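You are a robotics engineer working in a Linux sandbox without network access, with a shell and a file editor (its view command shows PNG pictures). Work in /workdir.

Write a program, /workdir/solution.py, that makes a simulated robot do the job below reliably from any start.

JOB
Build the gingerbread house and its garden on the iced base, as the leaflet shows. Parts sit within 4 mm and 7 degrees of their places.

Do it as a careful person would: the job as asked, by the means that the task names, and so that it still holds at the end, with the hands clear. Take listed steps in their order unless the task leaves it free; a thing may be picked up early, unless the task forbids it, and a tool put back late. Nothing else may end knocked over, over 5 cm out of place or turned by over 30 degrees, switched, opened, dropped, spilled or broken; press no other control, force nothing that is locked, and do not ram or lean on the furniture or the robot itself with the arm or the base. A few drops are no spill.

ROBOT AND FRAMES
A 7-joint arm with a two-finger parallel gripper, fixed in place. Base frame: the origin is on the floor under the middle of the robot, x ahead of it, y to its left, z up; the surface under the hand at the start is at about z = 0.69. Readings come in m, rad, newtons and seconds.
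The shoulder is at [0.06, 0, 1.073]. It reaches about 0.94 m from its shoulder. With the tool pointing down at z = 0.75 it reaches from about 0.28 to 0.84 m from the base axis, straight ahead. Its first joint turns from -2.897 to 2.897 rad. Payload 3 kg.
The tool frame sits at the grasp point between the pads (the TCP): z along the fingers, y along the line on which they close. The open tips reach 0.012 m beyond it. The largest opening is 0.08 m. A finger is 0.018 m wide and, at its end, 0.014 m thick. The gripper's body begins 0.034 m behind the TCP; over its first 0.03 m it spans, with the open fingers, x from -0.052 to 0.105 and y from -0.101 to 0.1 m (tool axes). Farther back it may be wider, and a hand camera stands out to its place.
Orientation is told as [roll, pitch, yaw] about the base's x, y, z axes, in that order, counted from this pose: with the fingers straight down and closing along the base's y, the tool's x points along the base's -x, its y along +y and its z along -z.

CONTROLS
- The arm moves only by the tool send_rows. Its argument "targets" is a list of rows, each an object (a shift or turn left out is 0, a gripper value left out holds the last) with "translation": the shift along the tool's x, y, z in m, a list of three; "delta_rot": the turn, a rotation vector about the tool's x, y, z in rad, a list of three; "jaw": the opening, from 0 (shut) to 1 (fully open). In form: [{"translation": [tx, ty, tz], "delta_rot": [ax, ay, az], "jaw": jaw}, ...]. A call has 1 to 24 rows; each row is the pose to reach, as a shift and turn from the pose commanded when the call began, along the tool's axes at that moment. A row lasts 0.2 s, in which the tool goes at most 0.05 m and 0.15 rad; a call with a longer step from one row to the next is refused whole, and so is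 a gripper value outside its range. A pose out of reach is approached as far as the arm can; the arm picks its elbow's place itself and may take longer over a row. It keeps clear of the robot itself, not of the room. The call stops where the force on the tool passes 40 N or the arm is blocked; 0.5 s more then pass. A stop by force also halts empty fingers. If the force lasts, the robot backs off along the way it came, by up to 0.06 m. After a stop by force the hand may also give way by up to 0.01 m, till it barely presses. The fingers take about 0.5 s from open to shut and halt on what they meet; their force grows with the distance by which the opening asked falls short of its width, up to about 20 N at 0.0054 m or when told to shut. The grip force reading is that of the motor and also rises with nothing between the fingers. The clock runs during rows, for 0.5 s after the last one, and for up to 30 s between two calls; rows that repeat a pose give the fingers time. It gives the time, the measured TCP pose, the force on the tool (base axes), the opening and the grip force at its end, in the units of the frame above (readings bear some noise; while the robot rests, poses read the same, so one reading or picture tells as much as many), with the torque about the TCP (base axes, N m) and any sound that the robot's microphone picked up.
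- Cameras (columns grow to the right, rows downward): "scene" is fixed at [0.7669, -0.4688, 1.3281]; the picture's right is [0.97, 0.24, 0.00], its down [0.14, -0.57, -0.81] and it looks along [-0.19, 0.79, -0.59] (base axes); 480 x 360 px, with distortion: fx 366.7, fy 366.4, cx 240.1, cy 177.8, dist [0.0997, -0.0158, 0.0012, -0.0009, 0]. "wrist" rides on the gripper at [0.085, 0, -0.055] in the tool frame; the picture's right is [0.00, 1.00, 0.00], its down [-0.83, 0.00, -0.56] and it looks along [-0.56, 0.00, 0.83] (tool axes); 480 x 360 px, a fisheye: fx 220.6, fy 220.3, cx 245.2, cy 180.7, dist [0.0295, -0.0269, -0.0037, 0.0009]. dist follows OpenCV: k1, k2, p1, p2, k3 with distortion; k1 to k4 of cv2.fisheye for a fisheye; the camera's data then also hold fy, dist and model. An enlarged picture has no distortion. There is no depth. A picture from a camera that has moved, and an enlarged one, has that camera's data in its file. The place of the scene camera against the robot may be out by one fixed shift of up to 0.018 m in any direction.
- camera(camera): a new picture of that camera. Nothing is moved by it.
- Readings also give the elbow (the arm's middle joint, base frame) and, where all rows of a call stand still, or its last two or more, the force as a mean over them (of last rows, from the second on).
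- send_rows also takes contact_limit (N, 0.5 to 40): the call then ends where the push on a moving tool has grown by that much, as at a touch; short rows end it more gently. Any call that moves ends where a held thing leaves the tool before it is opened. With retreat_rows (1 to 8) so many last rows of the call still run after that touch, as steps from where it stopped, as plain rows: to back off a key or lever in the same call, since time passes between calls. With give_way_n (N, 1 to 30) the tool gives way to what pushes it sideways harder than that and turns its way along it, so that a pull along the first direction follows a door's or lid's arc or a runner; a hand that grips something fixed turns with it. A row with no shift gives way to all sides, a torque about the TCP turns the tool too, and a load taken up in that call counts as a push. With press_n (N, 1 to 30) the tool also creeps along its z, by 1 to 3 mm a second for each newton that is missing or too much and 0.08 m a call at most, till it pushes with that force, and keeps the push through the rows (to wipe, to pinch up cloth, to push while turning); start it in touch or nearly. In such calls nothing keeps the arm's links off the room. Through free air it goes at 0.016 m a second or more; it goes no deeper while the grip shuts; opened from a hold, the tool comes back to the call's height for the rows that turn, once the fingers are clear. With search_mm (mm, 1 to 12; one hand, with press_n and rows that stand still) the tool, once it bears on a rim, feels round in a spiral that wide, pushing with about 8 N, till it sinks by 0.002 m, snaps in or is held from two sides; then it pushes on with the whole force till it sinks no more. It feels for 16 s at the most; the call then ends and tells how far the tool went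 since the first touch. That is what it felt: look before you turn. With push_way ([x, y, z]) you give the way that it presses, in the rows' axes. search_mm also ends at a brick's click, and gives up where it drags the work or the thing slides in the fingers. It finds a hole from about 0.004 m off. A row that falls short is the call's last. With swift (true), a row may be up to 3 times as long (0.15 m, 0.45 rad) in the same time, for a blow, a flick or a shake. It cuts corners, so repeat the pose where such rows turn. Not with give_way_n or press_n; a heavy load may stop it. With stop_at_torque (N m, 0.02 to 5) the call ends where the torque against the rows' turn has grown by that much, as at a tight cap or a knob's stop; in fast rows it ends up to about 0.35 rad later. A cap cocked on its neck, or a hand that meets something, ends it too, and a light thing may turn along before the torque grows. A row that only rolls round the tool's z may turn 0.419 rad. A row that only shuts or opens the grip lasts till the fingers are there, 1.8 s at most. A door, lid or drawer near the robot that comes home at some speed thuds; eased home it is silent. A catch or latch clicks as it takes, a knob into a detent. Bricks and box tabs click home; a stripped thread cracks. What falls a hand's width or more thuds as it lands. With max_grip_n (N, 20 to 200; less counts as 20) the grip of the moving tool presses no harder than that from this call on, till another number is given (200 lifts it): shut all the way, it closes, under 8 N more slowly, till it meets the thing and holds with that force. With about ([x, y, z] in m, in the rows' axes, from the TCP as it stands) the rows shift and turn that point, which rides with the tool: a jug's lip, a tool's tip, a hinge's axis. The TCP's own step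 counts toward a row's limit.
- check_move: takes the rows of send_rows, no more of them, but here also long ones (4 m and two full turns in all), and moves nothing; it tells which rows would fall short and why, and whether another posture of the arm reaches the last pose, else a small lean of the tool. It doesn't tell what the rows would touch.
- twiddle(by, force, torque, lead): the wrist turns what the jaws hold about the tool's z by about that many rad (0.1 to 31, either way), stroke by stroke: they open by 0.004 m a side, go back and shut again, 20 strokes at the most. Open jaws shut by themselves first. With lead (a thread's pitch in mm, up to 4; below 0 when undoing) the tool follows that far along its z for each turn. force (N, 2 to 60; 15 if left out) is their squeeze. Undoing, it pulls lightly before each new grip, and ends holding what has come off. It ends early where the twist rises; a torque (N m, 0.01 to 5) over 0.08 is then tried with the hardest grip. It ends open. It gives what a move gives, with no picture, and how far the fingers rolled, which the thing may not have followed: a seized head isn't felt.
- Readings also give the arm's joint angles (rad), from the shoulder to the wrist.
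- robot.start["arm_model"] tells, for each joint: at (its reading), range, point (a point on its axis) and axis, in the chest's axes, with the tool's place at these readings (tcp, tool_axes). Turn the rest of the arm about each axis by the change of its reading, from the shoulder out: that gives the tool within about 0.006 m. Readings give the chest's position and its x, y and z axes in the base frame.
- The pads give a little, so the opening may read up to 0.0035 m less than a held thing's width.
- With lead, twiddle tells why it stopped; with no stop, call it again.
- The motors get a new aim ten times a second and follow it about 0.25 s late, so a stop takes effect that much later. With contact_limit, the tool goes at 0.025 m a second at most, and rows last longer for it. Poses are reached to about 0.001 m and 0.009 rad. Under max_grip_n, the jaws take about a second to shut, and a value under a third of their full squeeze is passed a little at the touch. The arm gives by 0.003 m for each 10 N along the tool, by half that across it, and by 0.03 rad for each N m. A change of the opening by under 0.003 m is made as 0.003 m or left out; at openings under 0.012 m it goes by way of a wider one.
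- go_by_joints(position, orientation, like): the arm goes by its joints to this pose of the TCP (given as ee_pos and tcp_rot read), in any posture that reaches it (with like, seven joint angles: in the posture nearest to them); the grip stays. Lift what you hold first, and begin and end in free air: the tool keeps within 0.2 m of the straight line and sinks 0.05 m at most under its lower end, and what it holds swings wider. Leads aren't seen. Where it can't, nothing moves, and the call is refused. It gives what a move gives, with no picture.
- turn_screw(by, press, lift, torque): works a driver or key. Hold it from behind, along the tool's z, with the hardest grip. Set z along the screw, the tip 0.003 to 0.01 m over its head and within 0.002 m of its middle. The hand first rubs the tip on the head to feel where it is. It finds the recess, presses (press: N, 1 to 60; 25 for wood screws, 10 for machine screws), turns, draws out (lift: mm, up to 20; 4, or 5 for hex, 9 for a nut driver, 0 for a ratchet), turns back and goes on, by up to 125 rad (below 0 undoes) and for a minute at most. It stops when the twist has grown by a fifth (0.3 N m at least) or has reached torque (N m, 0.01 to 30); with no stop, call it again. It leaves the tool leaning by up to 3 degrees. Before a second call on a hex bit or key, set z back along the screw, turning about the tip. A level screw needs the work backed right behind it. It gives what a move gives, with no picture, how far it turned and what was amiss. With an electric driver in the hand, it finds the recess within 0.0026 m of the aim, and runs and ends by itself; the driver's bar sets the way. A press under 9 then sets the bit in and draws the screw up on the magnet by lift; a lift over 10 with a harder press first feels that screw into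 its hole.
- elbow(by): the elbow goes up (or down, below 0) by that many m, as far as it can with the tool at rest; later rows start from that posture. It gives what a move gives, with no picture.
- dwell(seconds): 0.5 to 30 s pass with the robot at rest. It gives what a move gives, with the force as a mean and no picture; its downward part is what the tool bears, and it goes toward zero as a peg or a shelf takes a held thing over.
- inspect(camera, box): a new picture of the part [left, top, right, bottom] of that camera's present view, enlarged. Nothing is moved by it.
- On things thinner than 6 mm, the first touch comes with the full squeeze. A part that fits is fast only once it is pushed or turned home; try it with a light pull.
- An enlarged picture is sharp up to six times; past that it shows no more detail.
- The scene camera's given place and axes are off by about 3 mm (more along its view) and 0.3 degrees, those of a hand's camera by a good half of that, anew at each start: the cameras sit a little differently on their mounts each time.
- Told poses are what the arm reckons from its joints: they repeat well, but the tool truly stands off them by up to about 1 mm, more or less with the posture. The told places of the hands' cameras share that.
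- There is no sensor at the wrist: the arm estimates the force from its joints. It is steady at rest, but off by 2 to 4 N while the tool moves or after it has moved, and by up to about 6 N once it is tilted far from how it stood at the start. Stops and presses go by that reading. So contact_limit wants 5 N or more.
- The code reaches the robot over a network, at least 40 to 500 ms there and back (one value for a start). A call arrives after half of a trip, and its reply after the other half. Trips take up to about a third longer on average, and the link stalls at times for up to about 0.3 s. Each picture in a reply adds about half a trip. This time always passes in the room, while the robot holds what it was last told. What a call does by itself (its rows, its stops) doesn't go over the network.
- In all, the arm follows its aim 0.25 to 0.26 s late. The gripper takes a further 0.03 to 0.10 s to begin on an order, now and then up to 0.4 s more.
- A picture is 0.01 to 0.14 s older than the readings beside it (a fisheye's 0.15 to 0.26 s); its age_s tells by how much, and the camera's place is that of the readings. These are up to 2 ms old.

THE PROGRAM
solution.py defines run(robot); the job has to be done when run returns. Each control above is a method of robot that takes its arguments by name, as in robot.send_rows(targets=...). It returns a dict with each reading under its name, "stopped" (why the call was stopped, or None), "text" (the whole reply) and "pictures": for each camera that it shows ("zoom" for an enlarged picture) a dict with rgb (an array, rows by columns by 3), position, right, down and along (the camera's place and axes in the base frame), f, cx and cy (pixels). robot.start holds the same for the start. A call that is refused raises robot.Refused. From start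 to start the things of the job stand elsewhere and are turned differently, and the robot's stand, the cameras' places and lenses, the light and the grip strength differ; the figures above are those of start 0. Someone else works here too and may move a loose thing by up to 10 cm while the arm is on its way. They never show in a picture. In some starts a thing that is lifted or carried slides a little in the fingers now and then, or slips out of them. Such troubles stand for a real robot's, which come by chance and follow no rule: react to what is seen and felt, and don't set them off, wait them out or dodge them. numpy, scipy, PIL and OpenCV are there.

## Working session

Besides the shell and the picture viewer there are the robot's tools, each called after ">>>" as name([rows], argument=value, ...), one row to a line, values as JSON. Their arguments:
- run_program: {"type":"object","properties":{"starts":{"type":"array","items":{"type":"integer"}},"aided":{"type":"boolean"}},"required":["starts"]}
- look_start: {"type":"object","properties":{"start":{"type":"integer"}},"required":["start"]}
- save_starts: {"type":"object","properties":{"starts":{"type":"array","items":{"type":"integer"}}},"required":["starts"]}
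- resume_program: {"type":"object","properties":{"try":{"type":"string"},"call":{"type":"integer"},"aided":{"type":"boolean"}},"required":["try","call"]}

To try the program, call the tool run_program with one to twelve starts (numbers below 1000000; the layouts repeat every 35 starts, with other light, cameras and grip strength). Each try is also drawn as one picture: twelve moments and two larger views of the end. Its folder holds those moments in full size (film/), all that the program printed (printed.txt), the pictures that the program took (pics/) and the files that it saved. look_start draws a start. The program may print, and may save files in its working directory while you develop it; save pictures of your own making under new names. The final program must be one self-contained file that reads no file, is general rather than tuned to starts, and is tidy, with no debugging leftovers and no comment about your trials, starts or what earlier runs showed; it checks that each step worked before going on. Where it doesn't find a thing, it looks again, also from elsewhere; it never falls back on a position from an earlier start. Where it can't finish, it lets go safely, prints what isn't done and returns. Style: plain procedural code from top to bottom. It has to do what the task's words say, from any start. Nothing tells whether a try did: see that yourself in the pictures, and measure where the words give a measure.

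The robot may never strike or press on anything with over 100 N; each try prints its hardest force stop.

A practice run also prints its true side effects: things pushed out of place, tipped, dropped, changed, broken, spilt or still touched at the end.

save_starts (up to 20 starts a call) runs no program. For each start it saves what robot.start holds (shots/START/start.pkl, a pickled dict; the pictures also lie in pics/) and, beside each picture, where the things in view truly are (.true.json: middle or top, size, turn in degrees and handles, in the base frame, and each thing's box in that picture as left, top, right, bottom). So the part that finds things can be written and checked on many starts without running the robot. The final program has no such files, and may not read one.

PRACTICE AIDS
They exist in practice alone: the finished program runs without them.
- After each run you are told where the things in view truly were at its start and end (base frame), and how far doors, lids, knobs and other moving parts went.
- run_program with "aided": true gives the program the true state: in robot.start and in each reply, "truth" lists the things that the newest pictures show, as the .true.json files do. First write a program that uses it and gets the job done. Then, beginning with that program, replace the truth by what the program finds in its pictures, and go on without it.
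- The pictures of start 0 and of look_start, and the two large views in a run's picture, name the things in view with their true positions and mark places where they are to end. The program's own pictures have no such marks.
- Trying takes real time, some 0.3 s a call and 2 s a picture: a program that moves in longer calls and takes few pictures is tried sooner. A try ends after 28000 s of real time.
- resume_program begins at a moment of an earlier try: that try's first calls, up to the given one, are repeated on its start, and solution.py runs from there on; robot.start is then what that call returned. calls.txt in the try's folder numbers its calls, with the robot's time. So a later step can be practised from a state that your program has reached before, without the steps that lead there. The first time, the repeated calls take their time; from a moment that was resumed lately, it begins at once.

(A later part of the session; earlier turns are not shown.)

```bash
cd /workdir; ls; wc -l src/*.py; cat mk.sh mkdrop.sh; cat dev/tail_log.py dev/tail_drop.py
```

```text
dev
lay.py
mk.sh
mkdrop.sh
mont.py
pics
runs
shots
solution.py
src
start0
   80 src/a_core.py
  194 src/b_model.py
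  155 src/c_arm.py
  165 src/d_base.py
  250 src/e_find.py
  268 src/f_plan.py
  358 src/g_job.py
 1470 total
#!/bin/bash
cd /workdir; cat src/*.py dev/tail_log.py > solution.py; cat src/*.py > dev/sol.py; cat >> dev/sol.py <<'X'
np.set_printoptions(suppress=True, linewidth=200, legacy='1.25')
def note(*a):
    if STATE.get('verbose'): print(*a)
def small(T):
    return np.r_[T[:3, 3].round(2), (1e3 * Rotation.from_matrix(T[:3, :3]).as_rotvec()).round(0)]
def keep(*a,**k): pass
_LAST={}
X
python3 -m pyflakes solution.py 2>/dev/null; python3 -c "import ast;ast.parse(open('solution.py').read())"
#!/bin/bash
cd /workdir; ./mk.sh; cat dev/tail_drop.py >> solution.py


# DEV
import pickle as _pk, time as _time
np.set_printoptions(suppress=True, linewidth=200, legacy='1.25')
_T0 = _time.time()
_LAST = {}
def note(*a):
    with open('log.txt', 'a') as f: print(*a, file=f)
def small(T):
    return np.r_[T[:3, 3].round(2), (1e3 * Rotation.from_matrix(T[:3, :3]).as_rotvec()).round(0)]
def keep(label, view, **kw):
    if view is None:
        note('no view', label); return
    v = {k: x for k, x in view.items() if k not in COLOURS and k not in ('rgb', 'open', 'pixels', 'nearness', 'free')}
    with open('keep.pkl', 'ab') as f:
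        _pk.dump(dict(kw, label=label, view=v, call=_LAST['n'], truth=_LAST.get('truth'), house=STATE['house'], mount=dict(STATE['mount']), white=dict(STATE['white']),
                      cam=STATE['wrist camera'], parts=[dict(p) for p in STATE['parts']], holders=[dict(p) for p in STATE['holders']], mat=STATE.get('mat'), leaflet=STATE.get('leaflet'), time=STATE['reading']['time_s']), f)
class _Spy:
    def __init__(self, robot): self._r = robot; self.start = robot.start; self.Refused = robot.Refused; _LAST['n'] = 0
    def __getattr__(self, name):
        def call(**kw):
            _LAST['n'] += 1
            r = getattr(self._r, name)(**kw)
            if r.get('pictures'): _LAST['truth'] = r.get('truth')
            if name == 'check_move' and r.get('would fall short'): note('  #%d check:' % _LAST['n'], r['text'][18:100].replace('\n', ' '))
            if name != 'check_move' and (r.get('stopped') or 'sound' in r.get('text', '') or 'short' in r.get('text', '')):
                note('  #%d %s:' % (_LAST['n'], name), str(r.get('stopped'))[:60], {k: v for k, v in r.items() if not k.startswith(('joints allow', 'stopped')) and k not in ('text', 'time_s', 'ee_pos', 'tcp_rot', 'force', 'ft_torque', 'width', 'grasp_force', 'joint angles', 'elbow', 'chest position', 'chest axes', 'pictures', 'truth')})
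            return r
        return call
_run = run
def run(robot):
    _run(_Spy(robot))
    for i, (y, t) in enumerate(((90, 10), (0, 10))):
        s = viewpoint(apply(STATE['house'], [0, -35, 40]), heading(STATE['house']) + y, t, 260, 10)
        if reachable(s) and travel(s, 80): keep('end', close_up(np.vstack([base_corners(STATE['house']), apply(STATE['house'], [[0, 50, 120]])])))
    note('real', _time.time() - _T0, 'sim', STATE['reading']['time_s'])
# DEV: deliberate drops, to practise the recovery
_DROP = {'rows': None, 'step': None}
_travel, _do_step, _getattr = travel, do_step, _Spy.__getattr__
def travel(goal, gap=None, part=None, held=None):
    if part is not None and _DROP['step']:
        here = spot_of(STATE['aim'])
        _DROP['rows'] = int(_DROP['rng'].integers(len(cut_up([here, *route(here, goal, opening(), part, held)], 44, 7.5)) - 1))
        _DROP['step'] = None
    return _travel(goal, gap, part, held)
def _drop_getattr(self, name):
    call = _getattr(self, name)
    def dropping(**kw):
        k = _DROP['rows']
        if name != 'send_rows' or k is None: return call(**kw)
        if k >= len(kw['targets']):
            _DROP['rows'] -= len(kw['targets']); return call(**kw)
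        _DROP['rows'] = None
        call(targets=kw['targets'][:k] + [dict(r, jaw=(opening() + 4) / 80) for r in kw['targets'][k:k + 2]])
        r = call(targets=[{'jaw': 0}] * 3)
        note('DROPPED in row', k)
        return dict(r, stopped='dropped')
    return dropping
_Spy.__getattr__ = _drop_getattr
def do_step(name, kind, place):
    if 'rng' not in _DROP:
        _DROP['rng'] = np.random.default_rng(int(STATE['robot'].start['pictures']['wrist']['rgb'].sum()) + SEED)
        note('mat', STATE['mat'].reshape(-1, 2).min(0), STATE['mat'].reshape(-1, 2).max(0))
    _DROP['step'] = _DROP['rng'].random() < CHANCE.get(kind, 0)
    drop = _DROP['step']
    ok = _do_step(name, kind, place)
    note('RESULT', name, 'dropped' if drop else 'plain', ok)
    return True
SEED = 0
CHANCE = {'wall': .2, 'door': 1, 'tree foot': 0, 'tree top': .15, 'roof panel': .5, 'ridge stick': 1, 'red gumdrop': .7, 'yellow gumdrop': .7, 'purple gumdrop': .7, 'post': .4, 'fence': .3}
```

```bash
cd /workdir; cat src/a_core.py src/b_model.py
```

```text
"""Builds the gingerbread house and its garden on the iced base, in the leaflet's order.

Lengths are in mm, angles in degrees. A pose is a 4 x 4 matrix in the robot's base frame. A spot is a pose of the
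tool, written as (x, y, z, yaw, tilt, roll). The house frame lies on the icing in the middle of the house, with x to
the right and y to the back.
"""
from functools import cache
from heapq import heapify, heappop, heappush
from itertools import islice, product

import cv2
import numpy as np
from numpy.lib.stride_tricks import sliding_window_view
from numpy.linalg import inv, norm
from scipy.ndimage import map_coordinates
from scipy.optimize import least_squares
from scipy.spatial import KDTree
from scipy.spatial.transform import Rotation

STATE = {}


# ---------------------------------------------------------------- poses

def shift(x, y, z):
    pose = np.eye(4)
    pose[:3, 3] = x, y, z
    return pose


def turn(axes, degrees):
    pose = np.eye(4)
    pose[:3, :3] = Rotation.from_euler(axes, degrees, degrees=True).as_matrix()
    return pose


def nudge(motion):
    """The pose of a small motion, given as a shift in mm and a turn in mrad."""
    pose = shift(*motion[:3])
    pose[:3, :3] = Rotation.from_rotvec(np.asarray(motion[3:6]) / 1000).as_matrix()
    return pose


def apply(pose, points):
    return np.asarray(points) @ pose[:3, :3].T + pose[:3, 3]


def angle_between(one, other):
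    return np.degrees(Rotation.from_matrix(one[:3, :3].T @ other[:3, :3]).magnitude())


def heading(pose):
    return np.degrees(np.arctan2(pose[1, 0], pose[0, 0]))


FINGERS_DOWN = turn('y', 180)
SHOULDER = np.array([60., 0., 1073.])


def bearing(position):
    return np.degrees(np.arctan2(position[1] - SHOULDER[1], position[0] - SHOULDER[0]))


def pose_of(spot):
    return shift(*spot[:3]) @ turn('ZYX', spot[3:]) @ FINGERS_DOWN


def spot_of(pose):
    """The spot of a pose, with its yaw counted so that the last joint gets there without passing its stop."""
    axes, lowest = pose @ FINGERS_DOWN, bearing(pose[:3, 3]) - 135
    tilt, roll = np.degrees(np.arctan2([-axes[2, 0], axes[2, 1]], [np.hypot(*axes[2, 1:3]), axes[2, 2]]))
    return np.array([*pose[:3, 3], lowest + (heading(axes) - lowest) % 360, tilt, roll])


def moved(spot, offset):
    return spot + np.r_[offset, 0, 0, 0]


def at_height(spot, z):
    return np.r_[spot[:2], z, spot[3:]]


# ---------------------------------------------------------------- the kit and the hand

ICING_HEIGHT = 720.
MAT = -18.
PLATE_X, PLATE_Y = (-130, 130), (-135, 65)
SLOTS = [(0, 45, 68.1, 8.2), (0, -45, 68.1, 8.2), (-44, 0, 8.2, 54.1), (44, 0, 8.2, 54.1), (0, -55.5, 22.2, 6.2),
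         (-100, 15, 28.2, 6.2), (100, 15, 28.2, 6.2), (-90, -118, 40.2, 6.2), (90, -118, 40.2, 6.2)]
HOLES = [(-36, -118, 10.4), (36, -118, 10.4), (-95, -65, 18.7), (0, -90, 18.7), (95, -65, 18.7)]


def grid(xs, ys, z):
    return np.stack(np.broadcast_arrays(np.asarray(xs)[None, :], np.asarray(ys)[:, None], z), -1).astype(float)


def shape(half, thickness=None, plane=np.eye(4)):
    """A flat piece of some thickness, or else a round one, from the right half of its outline in the x-z plane.

    It has faces, points all over it, points on its edges with the ways along them, and points within and just
    around its outline.
    """
    outline = np.array(half + [(-x, z) for x, z in half[::-1] if x], np.float32)
    reach = np.abs(outline).max() + 9
    flat = grid(np.arange(-reach, reach, 3), np.arange(-reach, reach, 3), 0).reshape(-1, 3)[:, [0, 2, 1]]
    depth = np.array([cv2.pointPolygonTest(outline, (x, z), True) for x, _, z in flat])
    if thickness:
        loops = [np.insert(outline, 1, y, axis=1) for y in (-thickness / 2, thickness / 2)]
        sides = [flat[depth > 0] + [0, y, 0] for y in (-thickness / 2, thickness / 2)]
    else:
        around = np.arange(24) * np.pi / 12
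        loops, sides = [np.c_[r * np.cos(around), r * np.sin(around), z + 0 * around] for r, z in half], []
    faces = [loops[0], loops[-1]] + [np.array([one[i - 1], one[i], other[i], other[i - 1]])
                                     for one, other in zip(loops, loops[1:]) for i in range(len(one))]
    lines = [np.linspace(face[i - 1], face[i], 2 * int(norm(face[i] - face[i - 1]) / 1.5) + 3)
             for face in faces for i in range(len(face))]
    edges = np.vstack([np.c_[line[1::2], line[2::2] - line[1::2]] for line in lines])
    edges, skin = [points[np.unique((points[:, :3] / cell).round(), axis=0, return_index=True)[1]]
                   for points, cell in ((edges, .7), (np.vstack([*faces, edges[:, :3], *sides]), 2))]
    return {'faces': [apply(plane, face) for face in faces], 'skin': apply(plane, skin),
            'edges': apply(plane, edges[:, :3]), 'along': edges[:, 3:] @ plane[:3, :3].T,
            'within': apply(plane, flat[depth > 1]), 'around': apply(plane, flat[(-8 < depth) & (depth < -2.5)])}


def joined(main, extra):
    """A shape of two pieces, which is recognised by the main one."""
    return dict(main, faces=main['faces'] + extra['faces'], skin=np.vstack([main['skin'], extra['skin']]))


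GUMDROP = [(8.1, 0), (8.8, 1), (8.8, 22), (6.5, 27.5), (3, 29.2)]
SHAPES = {
    'gable': shape([(33.5, 0), (33.5, 13), (47.5, 13), (47.5, 50), (62, 57), (66.7, 61.5), (63.7, 64.7), (58, 60.5),
                    (0, 118.5)], 7),
    'wall': shape([(26.5, 0), (26.5, 13), (39.4, 13), (39.4, 67.6)], 7.2),
    'door': shape([(10.9, 0), (10.9, 13), (14, 13), (14, 44), (12.1, 51), (7, 56.1), (0, 58)], 6),
    'fence': shape([(19.8, 0), (19.8, 13), (30, 13), (30, 35.5), (22.5, 43), (15, 35.5), (7.5, 43), (0, 35.5)], 6),
    'tree foot': shape([(13.9, 0), (13.9, 13), (26, 13), (26, 17), (18.3, 34.5), (21.5, 35.3), (13.3, 53), (15.4, 54),
                        (9, 67), (3.6, 67), (3.6, 39)], 6),
    'tree top': shape([(3.6, 26), (3.6, 2), (5.4, 0), (25.8, 0), (25.8, 4), (18.3, 21.5), (21.4, 22.3), (13.2, 39.5),
                       (15.4, 41), (0, 74)], 6),
    'roof panel': joined(shape([(39.5, -58.5), (39.5, 58.5)], 7.2, shift(0, 0, 4) @ turn('x', 90)),
                         shape([(8, 8), (8, 24)], 22)),
    'ridge stick': shape([(5.8, -54), (5.8, 54)], None, shift(0, 0, 8) @ turn('zy', [90, 90])),
    'post': joined(shape([(5, 54), (7.5, 57), (7.5, 67), (5, 70)]), shape([(4.75, 0), (4.75, 54)])),
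    'red gumdrop': shape(GUMDROP),
    'yellow gumdrop': shape(GUMDROP),
    'purple gumdrop': shape(GUMDROP),
}
KINDS = list(SHAPES)
GUMDROPS = ['red gumdrop', 'yellow gumdrop', 'purple gumdrop']
ROUND = GUMDROPS + ['post']
HOLDERS = {'gable': 42, 'wall': 35, 'door': 19, 'fence': 28, 'tree foot': 22, 'tree top': 34, 'post': 14}
for held_kind, half_length in HOLDERS.items():
    SHAPES[held_kind + ' holder'] = shape([(half_length, 0), (half_length, 10)], 26)

# Ranges of log(red / green), log(blue / green) and log(brightness), all against the icing.
COLOURS = {
    'gingerbread': ((.31, .85), (-1.3, -.19), (-2, .4)),
    'chocolate': ((.04, .38), (-.26, .1), (-2.6, -.45)),
    'green': ((-2, -.39), (-1.2, -.22), (-2, .4)),
    'red': ((.6, 3), (-.22, .25), (-2, .5)),
    'yellow': ((-.08, .42), (-3, -.62), (-1.8, .6)),
    'purple': ((.08, 1), (.3, 2), (-2, .4)),
    'pink': ((.45, 3), (-.3, .6), (-2, .6)),
    'pale red': ((.18, 3), (-.13, .25), (-.9, .6)),
    'mat': ((-.36, -.12), (-.2, .06), (-1, .3)),
}
COLOUR_OF = {'gable': 'gingerbread', 'wall': 'gingerbread', 'fence': 'gingerbread', 'roof panel': 'gingerbread',
             'door': 'chocolate', 'tree foot': 'green', 'tree top': 'green', 'post': 'green', 'ridge stick': 'pale red',
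             'red gumdrop': 'red', 'yellow gumdrop': 'yellow', 'purple gumdrop': 'purple', 'mat': 'mat'}

# The leaflet's steps: each part, its kind and its place in the house frame.
STEPS = [
    ('heart gable', 'gable', shift(0, 45, -13)),
    ('window gable', 'gable', shift(0, -45, -13)),
    ('left wall', 'wall', shift(-44, 0, -13) @ turn('z', 90)),
    ('right wall', 'wall', shift(44, 0, -13) @ turn('z', 90)),
    ('door', 'door', shift(0, -55.5, -13)),
    ('left tree foot', 'tree foot', shift(-100, 15, -13)),
    ('right tree foot', 'tree foot', shift(100, 15, -13)),
    ('left tree top', 'tree top', shift(-100, 15, 0) @ turn('z', 90)),
    ('right tree top', 'tree top', shift(100, 15, 0) @ turn('z', 90)),
    ('left roof panel', 'roof panel', shift(0, 0, 106) @ turn('y', -45) @ shift(-42, 0, 0)),
    ('right roof panel', 'roof panel', shift(0, 0, 106) @ turn('y', 45) @ shift(42, 0, 0)),
    ('ridge stick', 'ridge stick', shift(0, 0, 103.7) @ turn('z', 90)),
    ('red gumdrop', 'red gumdrop', shift(-95, -65, -13)),
    ('yellow gumdrop', 'yellow gumdrop', shift(0, -90, -13)),
    ('purple gumdrop', 'purple gumdrop', shift(95, -65, -13)),
    ('left post', 'post', shift(-36, -118, -13)),
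    ('right post', 'post', shift(36, -118, -13)),
    ('left fence', 'fence', shift(-90, -118, -13)),
    ('right fence', 'fence', shift(90, -118, -13)),
]


def ends(height):
    """The frame in which the fingers close on the top and the bottom of a part."""
    return shift(0, 0, height / 2) @ turn('zy', [90, 90])


# The ways to hold a kind, the best ones first: the width between the pads, the frame in which the fingers close along
# y, the heights of the grasp point in that frame, its offsets toward the side that the hand leans to, and the tilts of
# the hand. Without offsets, the fingers reach as deep as they can when the part is lying down.
FACES, EDGES = np.eye(4), turn('z', 90)
UPRIGHT, CORNER, SLANTED, FLAT = (0, 12, 18, 24, 30, 38, 46), (45, 38, 52), (39, 61, 35, 43, 57), (90, 75, 105, 60, 120)
GRIPS = {
    'gable': [(8, FACES, (92, 96, 100), (0,), UPRIGHT)],
    'wall': [(8, FACES, (54, 57, 60), (0, 8, -8), UPRIGHT), (8, FACES, (54,), (26,), CORNER),
             (68, ends(67.6), (14,), (), SLANTED), (68, ends(67.6), (0,), (), FLAT)],
    'door': [(28, EDGES, (31, 34, 38), (9, 11), UPRIGHT), (6, FACES, (46,), (9,), CORNER),
             (28, EDGES, (38, 29, 20), (), SLANTED + FLAT), (58, ends(58), (0,), (), FLAT)],
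    'fence': [(6, FACES, (31, 34), (0, 8, -8), UPRIGHT), (6, FACES, (32,), (22,), CORNER),
              (60, EDGES, (30, 32), (), SLANTED + FLAT), (43, ends(43), (0,), (), FLAT)],
    'tree foot': [(6, FACES, (42, 45, 48), (0, 5, -5), UPRIGHT), (43, EDGES, (33,), (), (61, 57, 70, 90)),
                  (43, EDGES, (38.5,), (), (39, 35, 43, 119)), (67, ends(67), (0,), (), FLAT)],
    'tree top': [(6, FACES, (57, 60, 63), (0,), UPRIGHT), (31, EDGES, (38.5,), (), (61, 57, 70, 90)),
                 (31, EDGES, (44,), (), (39, 35, 43, 119)), (43, EDGES, (20,), (), (61, 70, 90)),
                 (74, ends(74), (0,), (), FLAT)],
    'roof panel': [(22, FACES, (22.5, 26), (0,), (0, 15)), (16, EDGES, (24,), (0,), (0, 15, 30))],
    'ridge stick': [(12, FACES, (14.5, 16), (0, 12, -12), (0,)), (12, FACES, (16, 18), (0, 24, 40), (0, 20))],
    'post': [(10, FACES, (42,), (0, 3), UPRIGHT), (15, FACES, (60, 63, 66), (0, 3, 6), UPRIGHT)],
    'gumdrop': [(17, FACES, (22, 24, 27), (0, 4), UPRIGHT), (17, FACES, (25, 29), (), SLANTED),
                (17, FACES, (12,), (), FLAT), (17, FACES, (0,), (), (141, 135, 119)), (29, ends(29), (0,), (), FLAT)],
}
# How a kind is put in, as heights above its seat: where it may first meet something, below which it is caught, and
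# where it is let go.
IN_SLOT, IN_HOLDER, ON_MAT = (13, 8.5, -1), (10, 6, -1), (10, 20, 1)
SEATING = {'gable': IN_SLOT, 'wall': IN_SLOT, 'door': IN_SLOT, 'fence': IN_SLOT, 'tree foot': IN_SLOT,
           'tree top': (54, 23, 13), 'roof panel': (8, 25, 0), 'ridge stick': (8, 25, 4), 'post': IN_SLOT,
           'gumdrop': (13, 10, 7)}
for sweet in GUMDROPS:
    GRIPS[sweet], SEATING[sweet] = GRIPS['gumdrop'], SEATING['gumdrop']
# The offsets, along and across a slot, at which a part that meets the rim is tried again.
FEELING = sorted(((1.1 * (i + j % 2 / 2), j) for i, j in product(range(-3, 3), range(-2, 3))), key=norm)[:19]
BACK_OFF = 35
# Free places near the rim of the icing, where a gumdrop that was picked up lying can be stood up for a new grip.
LEDGES = [(-112, -95), (112, -95), (0, -120)]


@cache
def hand_boxes(gap):
    """The hand as boxes (x, y, z from; x, y, z to) in the tool's frame; the first four are the fingers."""
    fingers = [(-9, gap / 2, -20, 9, gap / 2 + 15, 12), (-10.5, gap / 2 + 3, -34, 10.5, gap / 2 + 26, -12)]
    fingers += [(x0, -y1, z0, x1, -y0, z1) for x0, y0, z0, x1, y1, z1 in fingers]
    return np.array(fingers + [(-18.5, -101, -50, 18.5, 101, -34), (-23, -101, -75, 23, 101, -50),
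                               (-30, -101, -112, 30, 101, -75), (-52, -17, -83, -20, 17, -46),
                               (76, -14, -84, 111, 14, -50), (20, -10, -98, 90, 10, -70),
                               (-50, -50, -260, 50, 50, -112)], float)


def box_corners(box):
    return np.array([(x, y, z) for x in box[0::3] for y in box[1::3] for z in box[2::3]])


def faces_of(thing):
    return [apply(thing['pose'], face) for face in SHAPES[thing['kind']]['faces']]


def skin_of(thing):
    return apply(thing['pose'], SHAPES[thing['kind']]['skin'])


def box_around(thing, margin=5):
    body = SHAPES[thing['kind']]['skin']
    return apply(thing['pose'], box_corners(np.r_[body.min(0) - margin, body.max(0) + margin]))


def astray(part, pose):
    """How far a part's surface is from where it would be in another pose."""
    return KDTree(skin_of(dict(part, pose=pose))).query(skin_of(part))[0].max()


def others_than(part):
    return [other for other in STATE['parts'] if other is not part]
```

```bash
cd /workdir; cat src/c_arm.py src/d_base.py
```

```text
# ---------------------------------------------------------------- moving the arm

def tool():
    reading = STATE['reading']
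    return shift(*1000 * np.array(reading['ee_pos'])) @ turn('xyz', np.degrees(reading['tcp_rot'])) @ FINGERS_DOWN


def opening():
    return 1000 * STATE['reading']['width']


def as_rows(poses):
    rows = []
    for pose in poses:
        step = inv(STATE['aim']) @ pose
        rows.append({'translation': (step[:3, 3] / 1000).tolist(),
                     'delta_rot': Rotation.from_matrix(step[:3, :3]).as_rotvec().tolist()})
    return rows


def cut_up(spots, stride, swing):
    """The way through the spots, in steps of at most stride mm and swing degrees."""
    way = [spots[0]]
    for spot in spots[1:]:
        leg = spot - way[-1]
        count = max(1, int(np.ceil(max(norm(leg[:3]) / stride, norm(leg[3:]) / swing))))
        way += list(np.linspace(way[-1], spot, count + 1)[1:])
    return way[1:]


def go(*spots, stride=44, gap=None, **options):
    """Moves through the spots, with the jaws going to the gap if one is given. False if the tool was stopped.

    Where the arm falls a little short, it is asked to go on from there.
    """
    way, shortfalls = cut_up([spot_of(STATE['aim']), *spots], stride, 7.5), 0
    while way:
        poses = [pose_of(spot) for spot in way[:24]]
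        rows = as_rows(poses)
        if gap is not None:
            rows = [dict(row, jaw=min(gap / 80, 1.)) for row in rows]
        STATE['reading'] = STATE['robot'].send_rows(targets=rows, **options)
        misses = [norm(tool()[:3, 3] - pose[:3, 3]) + 3 * angle_between(tool(), pose) for pose in poses]
        if STATE['reading']['stopped'] or misses[-1] > 10 or 'out of reach' in STATE['reading']['text']:
            STATE['aim'], shortfalls = tool(), shortfalls + 1
            if STATE['reading']['stopped'] or min(misses) > 14 or shortfalls > 5:
                return False
            way = cut_up([spot_of(tool()), *way[np.argmin(misses):]], stride, 7.5)
        else:
            STATE['aim'], way = poses[-1], way[24:]
    return True


def go_up(height, **options):
    return go(moved(spot_of(STATE['aim']), (0, 0, height)), **options)


def set_jaws(gap, rows, **options):
    STATE['reading'] = STATE['robot'].send_rows(targets=[{'jaw': min(gap / 80, 1.)}] * rows, **options)


def reachable(*spots):
    """Asks the robot whether it can pass through the spots from where it stands."""
    way = [spot_of(STATE['aim'])]
    for spot in cut_up([*way, *spots], 600, 80):
        way += [spot] if norm(spot - way[-1]) > 1 else []
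    try:
        reply = STATE['robot'].check_move(targets=as_rows([pose_of(spot) for spot in way[1:] or way]))
    except STATE['robot'].Refused:
        return False
    return not reply.get('would fall short')


def posture(spot):
    """With the elbow up: the wrist's distance from the shoulder, and how far the hand is bent down from the forearm.

    The arm is straight at 720 mm and folded up at about 250 mm; the wrist meets its stop at -33 degrees.
    """
    pose = pose_of(spot)
    flange, fingers = apply(pose, [0, 0, -207]) - SHOULDER, pose[:3, 2]
    across = flange - flange @ fingers * fingers
    wrist = flange - 88 * across / norm(across)
    reach, out = norm(wrist), wrist[:2] / norm(wrist[:2])
    forearm = np.arccos(min(1, (reach ** 2 + 393 ** 2 - 327 ** 2) / (786 * reach))) - np.arcsin(wrist[2] / reach)
    return reach, np.degrees(np.arctan2(-fingers[2], fingers[:2] @ out) - forearm) - 12


def unwind(always=False):
    """Raises the elbow; an arm that has got twisted first goes to a plain posture high above the table."""
    joints = STATE['reading']['joint angles']
    if always or abs(joints[2]) > 1 or abs(joints[4]) > 1.4 or joints[5] < -.1:
        go(at_height(spot_of(STATE['aim']), 1060))
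        note('unwind', np.round(joints, 2), tool()[:3, 3].round(), STATE['reading']['joint angles'])
        direction = bearing(tool()[:3, 3])
        position = SHOULDER + apply(turn('z', direction), [420, 0, 0])
        try:
            STATE['reading'] = STATE['robot'].go_by_joints(
                position=(position / 1000).tolist(), orientation=[0, 0, np.radians(direction + 45)],
                like=[np.radians(direction), 0, 0, 2.2, 0, .9, -.8])
            STATE['aim'] = tool()
        except STATE['robot'].Refused:
            note('REFUSED go_by_joints')
            go(np.r_[position, spot_of(STATE['aim'])[3:]])
        note('unwound', tool()[:3, 3].round(), STATE['reading']['joint angles'])
    STATE['reading'] = STATE['robot'].elbow(by=.3)


# ---------------------------------------------------------------- cameras

def as_view(picture, camera):
    pose = shift(*1000 * np.array(picture['position']))
    pose[:3, :3] = Rotation.from_matrix(np.array([picture['right'], picture['down'], picture['along']]).T).as_matrix()
    return dict(picture, pose=pose, camera=camera, tool=tool(), gap=opening())


def project(view, points):
    """The pixels of points; those behind the camera land far outside the picture."""
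    seen = apply(inv(view['pose'] @ STATE['mount'][view['camera']]), points)
    flat = seen[..., :2] / np.maximum(seen[..., 2:], 1e-3)
    radius = norm(flat, axis=-1, keepdims=True) + 1e-9
    if view.get('model') == 'fisheye':
        angle = np.arctan(radius)
        flat = flat / radius * angle * np.polyval([*view['dist'][::-1], 1], angle ** 2)
    elif view.get('dist') is not None:
        flat = flat * np.polyval([view['dist'][1], view['dist'][0], 1], np.minimum(radius, 1) ** 2)
    return flat * [view['f'], view.get('fy', view['f'])] + [view['cx'], view['cy']]


def sample(image, pixels, outside=0.):
    pixels = pixels.clip(-9, 999).astype(np.float32)
    return cv2.remap(image, pixels[..., 0], pixels[..., 1], cv2.INTER_LINEAR, borderValue=outside)


def photo(camera='wrist'):
    return as_view(STATE['robot'].camera(camera=camera)['pictures'][camera], camera)


def close_up(points):
    """An enlarged picture of the wrist camera that shows the points, or the whole picture if they are out of view."""
    view = as_view(STATE['robot'].start['pictures']['wrist'], 'wrist')
    pixels = project(dict(view, pose=tool() @ STATE['wrist camera']), points)
    middle, half = (pixels.min(0) + pixels.max(0)) / 2, max(40, .55 * np.ptp(pixels, axis=0).max() + 5)
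    box = np.r_[middle - half, middle + half].clip(0, [480, 360, 480, 360]).round().astype(int)
    if min(box[2:] - box[:2]) < 30:
        return photo()
    return as_view(STATE['robot'].inspect(camera='wrist', box=box.tolist())['pictures']['zoom'], 'wrist')


def viewpoint(point, yaw, tilt, distance, above=0):
    """The spot from which the wrist camera sees a point at a distance, some degrees above the picture's middle."""
    pose = pose_of([0, 0, 0, yaw, tilt, 0])
    ahead = apply(pose @ STATE['wrist camera'] @ turn('x', above), [0, 0, distance])
    return spot_of(shift(*(point - ahead)) @ pose)


# ---------------------------------------------------------------- the iced base

def base_rims():
    """Points on the rims of the icing, around its slots, its holes and itself, and the ways onto the icing there."""
    rims = []
    for x, y, length, width, step in [(*slot, 2) for slot in SLOTS] + [(0, -35, 260, 200, 8)]:
        for side in (-1, 1):
            way = side if step == 2 else -side
            rims += [(x + t - length / 2, y + side * width / 2, 0, 0, way, 0) for t in np.arange(2, length - 1.9, step)]
            rims += [(x + side * length / 2, y + t - width / 2, 0, way, 0, 0) for t in np.arange(2, width - 1.9, step)]
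    for x, y, diameter in HOLES:
        for a in np.arange(20) * np.pi / 10:
            rims.append((x + diameter / 2 * np.cos(a), y + diameter / 2 * np.sin(a), 0, np.cos(a), np.sin(a), 0))
    return np.array(rims)[:, :3], np.array(rims)[:, 3:]


def on_plate(x, y):
    return (PLATE_X[0] < x) & (x < PLATE_X[1]) & (PLATE_Y[0] < y) & (y < PLATE_Y[1])


def base_corners(house):
    return apply(house, [(x, y, 0) for x in PLATE_X for y in PLATE_Y])


def detail(image):
    return cv2.GaussianBlur(image, (0, 0), .7) - cv2.GaussianBlur(image, (0, 0), 3)


def match_base(view):
    """The best match of the base's pattern in a picture laid flat on the table: its score and house frame."""
    xs, ys, near = np.arange(-400, 1000, 4.), np.arange(-1000, 1000, 4.), np.arange(-160, 161, 4.)
    flat = detail(sample(view['rgb'].min(2).astype(np.float32), project(view, grid(xs, ys, ICING_HEIGHT)), 100.))
    flat /= np.sqrt(cv2.GaussianBlur(flat ** 2, (0, 0), 15) + 9)
    x, y, _ = np.moveaxis(grid(np.arange(-200., 201), np.arange(-200., 201), 0), -1, 0)
    icing = np.where(on_plate(x, y), 1, .6)
    for a, b, length, width in SLOTS:
        icing[(abs(x - a) < length / 2) & (abs(y - b) < width / 2)] = 0
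    for a, b, diameter in HOLES:
        icing[np.hypot(x - a, y - b) < diameter / 2] = 0
    icing = cv2.GaussianBlur(icing.astype(np.float32), (0, 0), 1.5)
    best = (0, None)
    for yaw in range(0, 360, 3):
        pattern = detail(sample(icing, apply(turn('z', -yaw), grid(near, near, 0))[..., :2] + [200, 165], .6))
        _, score, _, (column, row) = cv2.minMaxLoc(cv2.filter2D(flat, -1, pattern / norm(pattern) / 65))
        if score > best[0]:
            best = score, shift(xs[column], ys[row], ICING_HEIGHT) @ turn('z', yaw) @ shift(0, 35, 0)
    return best


def find_edges(image, pixels, outward, reach):
    """Where the image falls off along the outward lines through the pixels, and by how much."""
    steps = np.arange(-reach - 2.5, reach + 2.51, .5)
    lines = pixels[:, None] + steps[:, None] * outward[:, None]
    profile = map_coordinates(image, [lines[..., 1], lines[..., 0]], order=1, cval=np.nan)
    fall, steps = np.nan_to_num(profile[:, :-10] - profile[:, 10:]), steps[5:-5]
    peak = (fall * (1 - .3 * np.abs(steps) / reach)).argmax(1)
    height = fall[np.arange(len(fall)), peak]
    weight = np.maximum(fall - height[:, None] / 2, 0) * (np.abs(steps - steps[peak, None]) < 4) + 1e-9
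    offset = (weight * steps).sum(1) / weight.sum(1)
    return pixels + offset[:, None] * outward, height


def fit_base(view, house, reaches, slack):
    """Fits the house frame to the rims in one picture; also gives how many rim points agree, and how many show."""
    points, outward = base_rims()
    mask = open_view(view).copy()
    for part in STATE['parts']:
        mask &= 1 - cv2.dilate(covered_by(view, part), np.ones((7, 7)))
    shown = sample(mask, project(view, apply(house, points))[None])[0] > 0
    if shown.sum() < 20:
        return house, 0, shown.sum()
    points, outward, values = points[shown], outward[shown], np.zeros(6)
    darkness = -np.log(view['rgb'].min(2) + 60.)

    def pixels(values, step=0):
        return project(view, apply(house @ nudge(values * slack), points + step))

    def misses(values):
        return np.r_[((pixels(values) - edges) * across).sum(1)[height > .18], values]

    for reach in reaches:
        across = (pixels(values, np.cross(outward, [0, 0, .1])) - pixels(values))[:, ::-1] * [1, -1]
        across *= (np.sign((across * (pixels(values, .1 * outward) - pixels(values))).sum(1))
                   / (norm(across, axis=1) + 1e-9))[:, None]
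        edges, height = find_edges(darkness, pixels(values), across, reach)
        values = least_squares(misses, values, loss='soft_l1', f_scale=max(.4, reach / 8)).x
    return house @ nudge(values * slack), (np.abs(misses(values)[:-6]) < 1).sum(), len(points)


def find_base():
    """Finds the base roughly, sweeping the hand over the table if the first pictures do not show it."""
    views = [as_view(picture, camera) for camera, picture in STATE['robot'].start['pictures'].items()]
    start = bearing(tool()[:3, 3])
    for direction in sorted(range(-105, 106, 35), key=lambda direction: abs(direction - start)):
        score, house = max((match_base(view) for view in views), key=lambda match: match[0])
        if score > .6:
            return house
        go(at_height(spot_of(STATE['aim']), 1080))
        for step in np.linspace(bearing(tool()[:3, 3]), direction, 6)[1:]:
            go(np.r_[apply(turn('z', step), [400, 0, 0]) + SHOULDER, step, 0, 0])
        views = [photo(), photo('scene')]
    return None


def calibrate(house):
    """Looks at the base from several sides, to measure it and the wrist camera's mount. False if that fails."""
    sightings = []
    for swing, tilt, distance in ((0, 10, 300), (-80, 0, 280), (-80, 10, 160), (-30, 35, 230), (40, -10, 300),
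                                  (110, 10, 280), (100, 10, 160)):
        middle = apply(house, [0, -35, 0])
        spot = viewpoint(middle, bearing(middle) + swing, tilt, distance, 20)
        if not (reachable(spot) and go(spot, spot, spot, gap=80)):
            continue
        if not sightings:
            house = match_base(photo())[1]
        view = close_up(base_corners(house))
        seen, agreeing, _ = fit_base(view, house, (12, 8, 5, 3, 2), np.array([20, 20, 20, 20, 20, 50]))
        if agreeing > len(base_rims()[0]) / 2:
            house = shift(*seen[:3, 3]) @ turn('z', heading(seen))
            STATE['white']['wrist'] = icing_colour(view, seen)
            sightings.append((view['pose'], inv(view['pose']) @ seen))
    if len(sightings) < 3:
        return False

    def misses(values):
        errors = [inv(camera @ nudge(values[6:])) @ house @ nudge(values[:6]) @ inv(seen) for camera, seen in sightings]
        return np.concatenate([np.r_[error[:3, 3] / .3, Rotation.from_matrix(error[:3, :3]).as_rotvec() / .0015]
                               for error in errors] + [values / [20, 20, 20, .5, .5, 50, 1.5, 1.5, 1.5, 3, 3, 3]])

    values = least_squares(misses, np.zeros(12)).x
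    STATE['house'], STATE['mount']['wrist'] = house @ nudge(values[:6]), nudge(values[6:])
    return True


def icing_colour(view, house):
    icing = grid(np.linspace(*PLATE_X, 20)[1:-1], np.linspace(*PLATE_Y, 20)[1:-1], 0)
    return np.median(sample(view['rgb'], project(view, apply(house, icing))), axis=(0, 1))


def base_shift(view):
    """The house frame as a picture shows it, and how far the base's corners have gone; endless if it is not there."""
    house, agreeing, shown = fit_base(view, STATE['house'], (10, 6, 4, 2), np.array([5, 5, 0, 0, 0, 20]))
    note('base', small(inv(STATE['house']) @ house), agreeing, shown)
    if shown < 60:
        return STATE['house'], 0
    gone = norm(base_corners(house) - base_corners(STATE['house']), axis=1).max()
    return house, gone if agreeing > .45 * shown else np.inf


def follow_base(view):
    """Follows the base, with all that stands on it, if a picture from above shows that it has been shifted."""
    house, gone = base_shift(view)
    if gone > 8:
        score, house = match_base(photo())
        view = close_up(base_corners(house))
        house, agreeing, shown = fit_base(view, house, (12, 8, 5, 3, 2), np.array([20, 20, 0, 0, 0, 50]))
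        note('base sought', score, small(inv(STATE['house']) @ house), agreeing, shown)
        house[2, 3], gone = STATE['house'][2, 3], gone if agreeing > max(60, .6 * shown) else 0
    if gone > 1.5:
        STATE['house'] = house
        for part in STATE['parts']:
            if part['place'] is not None:
                part['pose'] = house @ part['place']
```

```bash
cd /workdir; cat src/e_find.py
```

```text
# ---------------------------------------------------------------- finding the parts

STANDING, LYING = (5, 5, 0, 0, 0, 200), (4, 4, 3, 80, 80, 150)


def has_colour(view, colour):
    """How much each pixel has a colour, from 0 to 1."""
    if colour not in view:
        logs = np.log((cv2.GaussianBlur(view['rgb'], (0, 0), .6) + 8.) / (STATE['white'][view['camera']] + 8.))
        features = logs[..., 0] - logs[..., 1], logs[..., 2] - logs[..., 1], logs.max(2)
        depth = np.min([np.minimum(f - low, high - f) for f, (low, high) in zip(features, COLOURS[colour])], 0)
        view[colour] = (depth / .14 + .5).clip(0, 1).astype(np.float32)
    return view[colour]


def likeness(view, kind, distance):
    """How much each pixel has the colour of a kind of thing, with stripes and lines of icing filled in.

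    Dark seams are not taken for chocolate.
    """
    def disc(radius):
        return cv2.getStructuringElement(cv2.MORPH_ELLIPSE, [2 * int(radius * view['f'] / distance) + 3] * 2)

    image = has_colour(view, COLOUR_OF[kind])
    if kind == 'door':
        image = cv2.morphologyEx(image, cv2.MORPH_OPEN, disc(.3))
    return cv2.morphologyEx(image, cv2.MORPH_CLOSE, disc(5 if kind in ('ridge stick', 'door') else 1.6))


def silhouette(view, faces):
    mask = np.zeros(view['rgb'].shape[:2], np.uint8)
    ends = np.cumsum([len(face) for face in faces])[:-1]
    for pixels in np.split(project(view, np.vstack(faces)).clip(-3000, 3000), ends):
        cv2.fillPoly(mask, [(pixels * 16).astype(np.int32)], 1, shift=4)
    return mask


def open_view(view):
    """The pixels of a picture that neither the hand nor the rim of the lens covers."""
    if 'open' not in view:
        mask = (cv2.blur(view['rgb'].max(2), (7, 7)) > 15).astype(np.uint8)
        for box in hand_boxes(view['gap'])[:5 if view['camera'] == 'wrist' else None]:
            corners = box_corners(box)
            lines = np.linspace(corners[:, None], corners[None], 7).reshape(-1, 3)
            pixels = project(view, apply(view['tool'], lines)).clip(-3000, 3000)
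            cv2.fillConvexPoly(mask, cv2.convexHull(pixels.astype(np.int32)), 0)
        view['open'] = cv2.erode(mask, np.ones((7, 7)))
    return view['open']


def covered_by(view, thing):
    return cv2.dilate(silhouette(view, faces_of(thing)), np.ones((3, 3)))


def colour_volume(views, kind, cells):
    """For cells in the house frame, how much the pictures agree on a kind's colour where nothing known explains it."""
    volume = np.zeros(cells.shape[:3], np.float32)
    images = [np.dstack([view['free'] * likeness(view, kind, 250), view['free']]) for view in views]
    for level in range(len(cells)):
        sums = sum(view['nearness'][level][..., None] * sample(image, view['pixels'][level])
                   for view, image in zip(views, images))
        volume[level] = (sums[..., 0] / np.maximum(sums[..., 1], .4)) ** 2
    return volume


def vacant(cells):
    """Which cells in the house frame are not within the base, the walls of the house or a known thing."""
    solids = [(np.eye(4), (PLATE_X[0], PLATE_Y[0], MAT), (PLATE_X[1], PLATE_Y[1], 0))]
    if sum(part['place'] is not None for part in STATE['parts']) >= 4:
        solids.append((np.eye(4), (-48, -49, 0), (48, 49, 100)))
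    for part in STATE['parts']:
        body = SHAPES[part['kind']]['edges']
        solids.append((inv(part['pose']) @ STATE['house'], body.min(0), body.max(0)))
    empty = np.ones(cells.shape[:3], bool)
    for pose, low, high in solids:
        local = apply(pose.astype(np.float32), cells)
        empty &= ((local < low) | (local > high)).any(-1)
    return empty


def rests(kind, fallen):
    """The ways in which a kind rests in the house frame: upright on the mat, or else in all ways that it may land."""
    if not fallen or kind == 'post':
        return [shift(0, 0, MAT)]
    sides = [np.eye(4)] if kind in ('roof panel', 'ridge stick') else [turn('x', 90), np.eye(4)]
    sides += [turn('y', 90)] if kind in ('wall', 'door', 'fence') else []
    sides = [side @ shift(*-SHAPES[kind]['within'].mean(0)) for side in sides]
    return [shift(0, 0, floor - apply(side, SHAPES[kind]['skin'])[:, 2].min()) @ side
            for side in sides for floor in (MAT, 0, MAT + 6)[:3 if side is sides[0] else 2]]


def candidates(volume, cells, kind, rest):
    """The places where a part that rests in some way fits the colour volume best, as (score, pose)."""
    templates, floor = [], cells[0, 0, 0]
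    for name in ('within', 'around'):
        points = apply(rest, SHAPES[kind][name]) - [0, 0, floor[2]]
        if np.ptp(points[:, 2]) > 20:
            points = points[(abs((points[:, 2] + 3) % 6 - 3) <= 1.5) & (points[:, 2] > 8)]
        templates.append(points[::len(points) // 150 + 1])
    core = templates[0][norm(templates[0][:, :2], axis=1) < 9]
    column = volume[np.unique((core[:, 2] / 6).round().astype(int))].mean(0)
    seeds = np.argwhere(cv2.dilate(column, np.ones((5, 5))) > .3)
    scores = []
    for yaw in range(0, 180 if rest[2, 2] > .5 else 360, 5):
        means = []
        for points in templates:
            x, y, z = (apply(turn('z', yaw), points) / [3, 3, 6]).round().astype(int).T
            means.append(volume.take(np.ravel_multi_index((z.clip(0), seeds[:, :1] + y, seeds[:, 1:] + x), volume.shape,
                                                          mode='clip')).mean(1))
        scores.append(means[0] - means[1])
    best, yaws, found = np.max(scores, 0), 5 * np.argmax(scores, 0), []
    while len(found) < 4 and best.max(initial=0) > .2:
        i = best.argmax()
        found.append((best[i], STATE['house'] @ shift(*cells[0][tuple(seeds[i])][:2], 0) @ turn('z', yaws[i]) @ rest))
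        best[norm(seeds - seeds[i], axis=1) < 9] = 0
    return found


def find_outline(view, image, pixels, outward, reach, scale):
    """Where, along the outward lines through the pixels, a contrast ends a stretch of the part's colour.

    The reach is in mm, the scale in pixels for each mm. Also tells on which lines there is such a place.
    """
    step = max(scale / 5, .5)
    steps = step * np.arange(-int(reach * scale / step) - 10, int(reach * scale / step) + 11)
    lines = pixels[:, None] + steps[:, None] * outward[:, None]
    like, logs = sample(image, lines), np.log(sample(view['rgb'], lines) + 8.)
    windows = sliding_window_view(like, 7, axis=1)
    ends = windows[:, :-10].max(2) - .7 * windows[:, 10:].mean(2)
    contrast = norm(logs[:, 10:-6] - logs[:, 6:-10], axis=2)
    steps = steps[8:-8]
    rating = ends * np.minimum(contrast, .8) ** .5 * (1 - .3 * np.abs(steps) / steps[-1]) + contrast / 20
    rows, peak = np.arange(len(lines)), rating.argmax(1)
    near = np.abs(steps - steps[peak, None]) < 3.5 * step
    weight = np.maximum(contrast - (contrast * near).max(1, keepdims=True) / 2, 0) * near + 1e-9
    offset = (weight * steps).sum(1) / weight.sum(1)
    return pixels + offset[:, None] * outward, (ends[rows, peak] > .5) & (contrast[rows, peak] > .1)


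def clear_view(view, part):
    """The pixels where a part's outline can be trusted: not on the hand, nor on things before it or of its colour."""
    def distance(thing):
        return norm(skin_of(thing).mean(0) - view['pose'][:3, 3])

    kind = part['kind']
    faces = [face for other in others_than(part)
             if COLOUR_OF[other['kind']] == COLOUR_OF[kind] or distance(other) < distance(part)
             for face in faces_of(other)]
    if COLOUR_OF[kind] == 'gingerbread':
        corners = base_corners(STATE['house'])[[0, 1, 3, 2, 0]]
        rim = np.vstack([np.linspace(one, other, 9) for one, other in zip(corners, corners[1:])])
        faces += [np.array([one, other, other + [0, 0, MAT], one + [0, 0, MAT]]) for one, other in zip(rim, rim[1:])]
    return open_view(view) & (1 - cv2.dilate(silhouette(view, faces), np.ones((11, 11))) if faces else 1)


def outline_pairs(view, image, mask, model, pose, reach, scale):
    """The points on a part's outline that have an edge near them in a picture, those edges and the ways outward.

    Also gives how many points of the outline show.
    """
    body = silhouette(view, [apply(pose, face) for face in model['faces']]).astype(np.float32)
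    body = cv2.GaussianBlur(body, (0, 0), 1.5)
    pixels = project(view, apply(pose, model['edges']))
    slope = np.stack([sample(cv2.Sobel(body, -1, 1 - i, i), pixels[None])[0] for i in (0, 1)], 1)
    across = (project(view, apply(pose, model['edges'] + model['along'])) - pixels)[:, ::-1] * [1, -1]
    across /= norm(across, axis=1, keepdims=True) + 1e-9
    rise = (slope * across).sum(1)
    shown = (abs(rise) > np.maximum(1, .8 * norm(slope, axis=1))) & (sample(body, pixels[None])[0] < .75)
    shown &= sample(mask, pixels[None])[0] > 0
    outward = -across[shown] * np.sign(rise[shown, None])
    if not shown.any():
        return model['edges'][shown], outward, outward, 0
    edges, good = find_outline(view, image, pixels[shown], outward, reach, scale)
    good &= sample(mask, edges[None])[0] > 0
    return model['edges'][shown][good], edges[good], outward[good], shown.sum()


def fit_part(views, part, pose, slack, reaches):
    """Fits a part's pose to its outline in the pictures, searching as far as the reaches, in mm.

    The slack tells how far it may shift (mm) and turn (mrad) about its middle, along the robot's axes. Also gives
    the share of the visible outline that agrees, and the number of points on that outline.
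    """
    kind, values = part['kind'], np.zeros(7)
    x, y, z = apply(inv(STATE['house']) @ pose, SHAPES[kind]['edges']).T
    in_holder = kind in HOLDERS and not part['fallen']
    bare = z > np.where(on_plate(x, y), -1 if part['fallen'] else 0, MAT + 10 if in_holder else -np.inf)
    model = dict(SHAPES[kind], edges=SHAPES[kind]['edges'][bare], along=SHAPES[kind]['along'][bare])
    middle = shift(*apply(pose, model['within'].mean(0)))
    distances = [norm(middle[:3, 3] - view['pose'][:3, 3]) for view in views]
    scales = [view['f'] / distance for view, distance in zip(views, distances)]
    images = [likeness(view, kind, distance) for view, distance in zip(views, distances)]
    masks = [clear_view(view, part) for view in views]

    def trial(values):
        return middle @ nudge(values[:6] * slack) @ inv(middle) @ pose

    def misses(values):
        at, bloat = trial(values), values[6] / 2
        return np.concatenate([((project(view, apply(at, points)) - edges) * outward).sum(1) + bloat
                               for view, (points, edges, outward, _) in zip(views, found)] + [2 * values])

    for reach in reaches:
        found = [outline_pairs(view, image, mask, model, trial(values), reach, scale)
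                 for view, image, mask, scale in zip(views, images, masks, scales)]
        values = least_squares(misses, values, loss='soft_l1', f_scale=max(.7, .5 * np.mean(scales))).x
    agreeing = (np.abs(misses(values)[:-7]) < max(1.5, .8 * np.mean(scales))).sum()
    shown = sum(entry[3] for entry in found)
    return trial(values), agreeing / (shown + 1), shown


def search(views, wanted, fallen):
    """Looks for parts of the wanted kinds, the large ones first, and adds them to the known parts."""
    cells = np.stack([grid(np.arange(-480, 480, 3.), np.arange(-270, 190, 3.), MAT + z) for z in range(3, 125, 6)])
    cells = cells.astype(np.float32)
    for view in views:
        layers = (apply(STATE['house'], layer) for layer in cells)
        view['pixels'], view['nearness'] = zip(*[
            (project(view, layer).clip(-9, 999).astype(np.float16),
             ((250 / norm(layer - view['pose'][:3, 3], axis=-1).clip(50)) ** 3).astype(np.float16)) for layer in layers])
        view['free'] = open_view(view).astype(np.float32)
        for part in STATE['parts']:
            view['free'] *= 1 - covered_by(view, part)
    if 'mat' not in STATE:
        mat = cv2.erode((colour_volume(views, 'mat', cells[:1])[0] > .5).astype(np.uint8), np.ones((5, 5)))
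        STATE['mat'] = cv2.convexHull(cells[0, ..., :2][mat > 0])
    for kind in [kind for kind in KINDS if kind in wanted]:
        rated, volume = [], colour_volume(views, kind, cells) * (vacant(cells) if fallen else 1)
        for lying in (False, True)[:1 + fallen]:
            for score, pose in [spot for rest in rests(kind, lying) for spot in candidates(volume, cells, kind, rest)]:
                if cv2.pointPolygonTest(STATE['mat'], tuple((inv(STATE['house']) @ pose)[:2, 3]), True) < -15:
                    score /= 1.5 if fallen else 3
                nearest = sorted(views, key=lambda view: norm(view['pose'][:3, 3] - pose[:3, 3]))[:4]
                slack, reaches = (LYING, (6, 4, 2)) if lying else ((3, 3, 0, 0, 0, 15), (4, 2))
                part = {'kind': kind, 'pose': pose, 'place': None, 'fallen': lying}
                part['pose'], share, _ = fit_part(nearest, part, pose, slack, reaches)
                rated.append((score * share, part, nearest))
        note(kind, sorted([round(r[0], 2) for r in rated])[::-1][:8])
        missing = wanted.count(kind)
        for rating, part, nearest in sorted(rated, key=lambda entry: -entry[0]):
            apart = all(norm(skin_of(part).mean(0) - skin_of(other).mean(0)) > 16 for other in STATE['parts'])
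            if missing and rating > (.25 if fallen else .15) and apart:
                missing -= 1
                middle = apply(part['pose'], grid(np.arange(-20, 21.), np.arange(40, 90.), 0)[..., [0, 2, 1]])
                part['pink'] = max(sample(has_colour(view, 'pink'), project(view, middle)).mean() for view in nearest)
                STATE['parts'].append(part)
                for view in views:
                    view['free'] *= 1 - covered_by(view, part)
```

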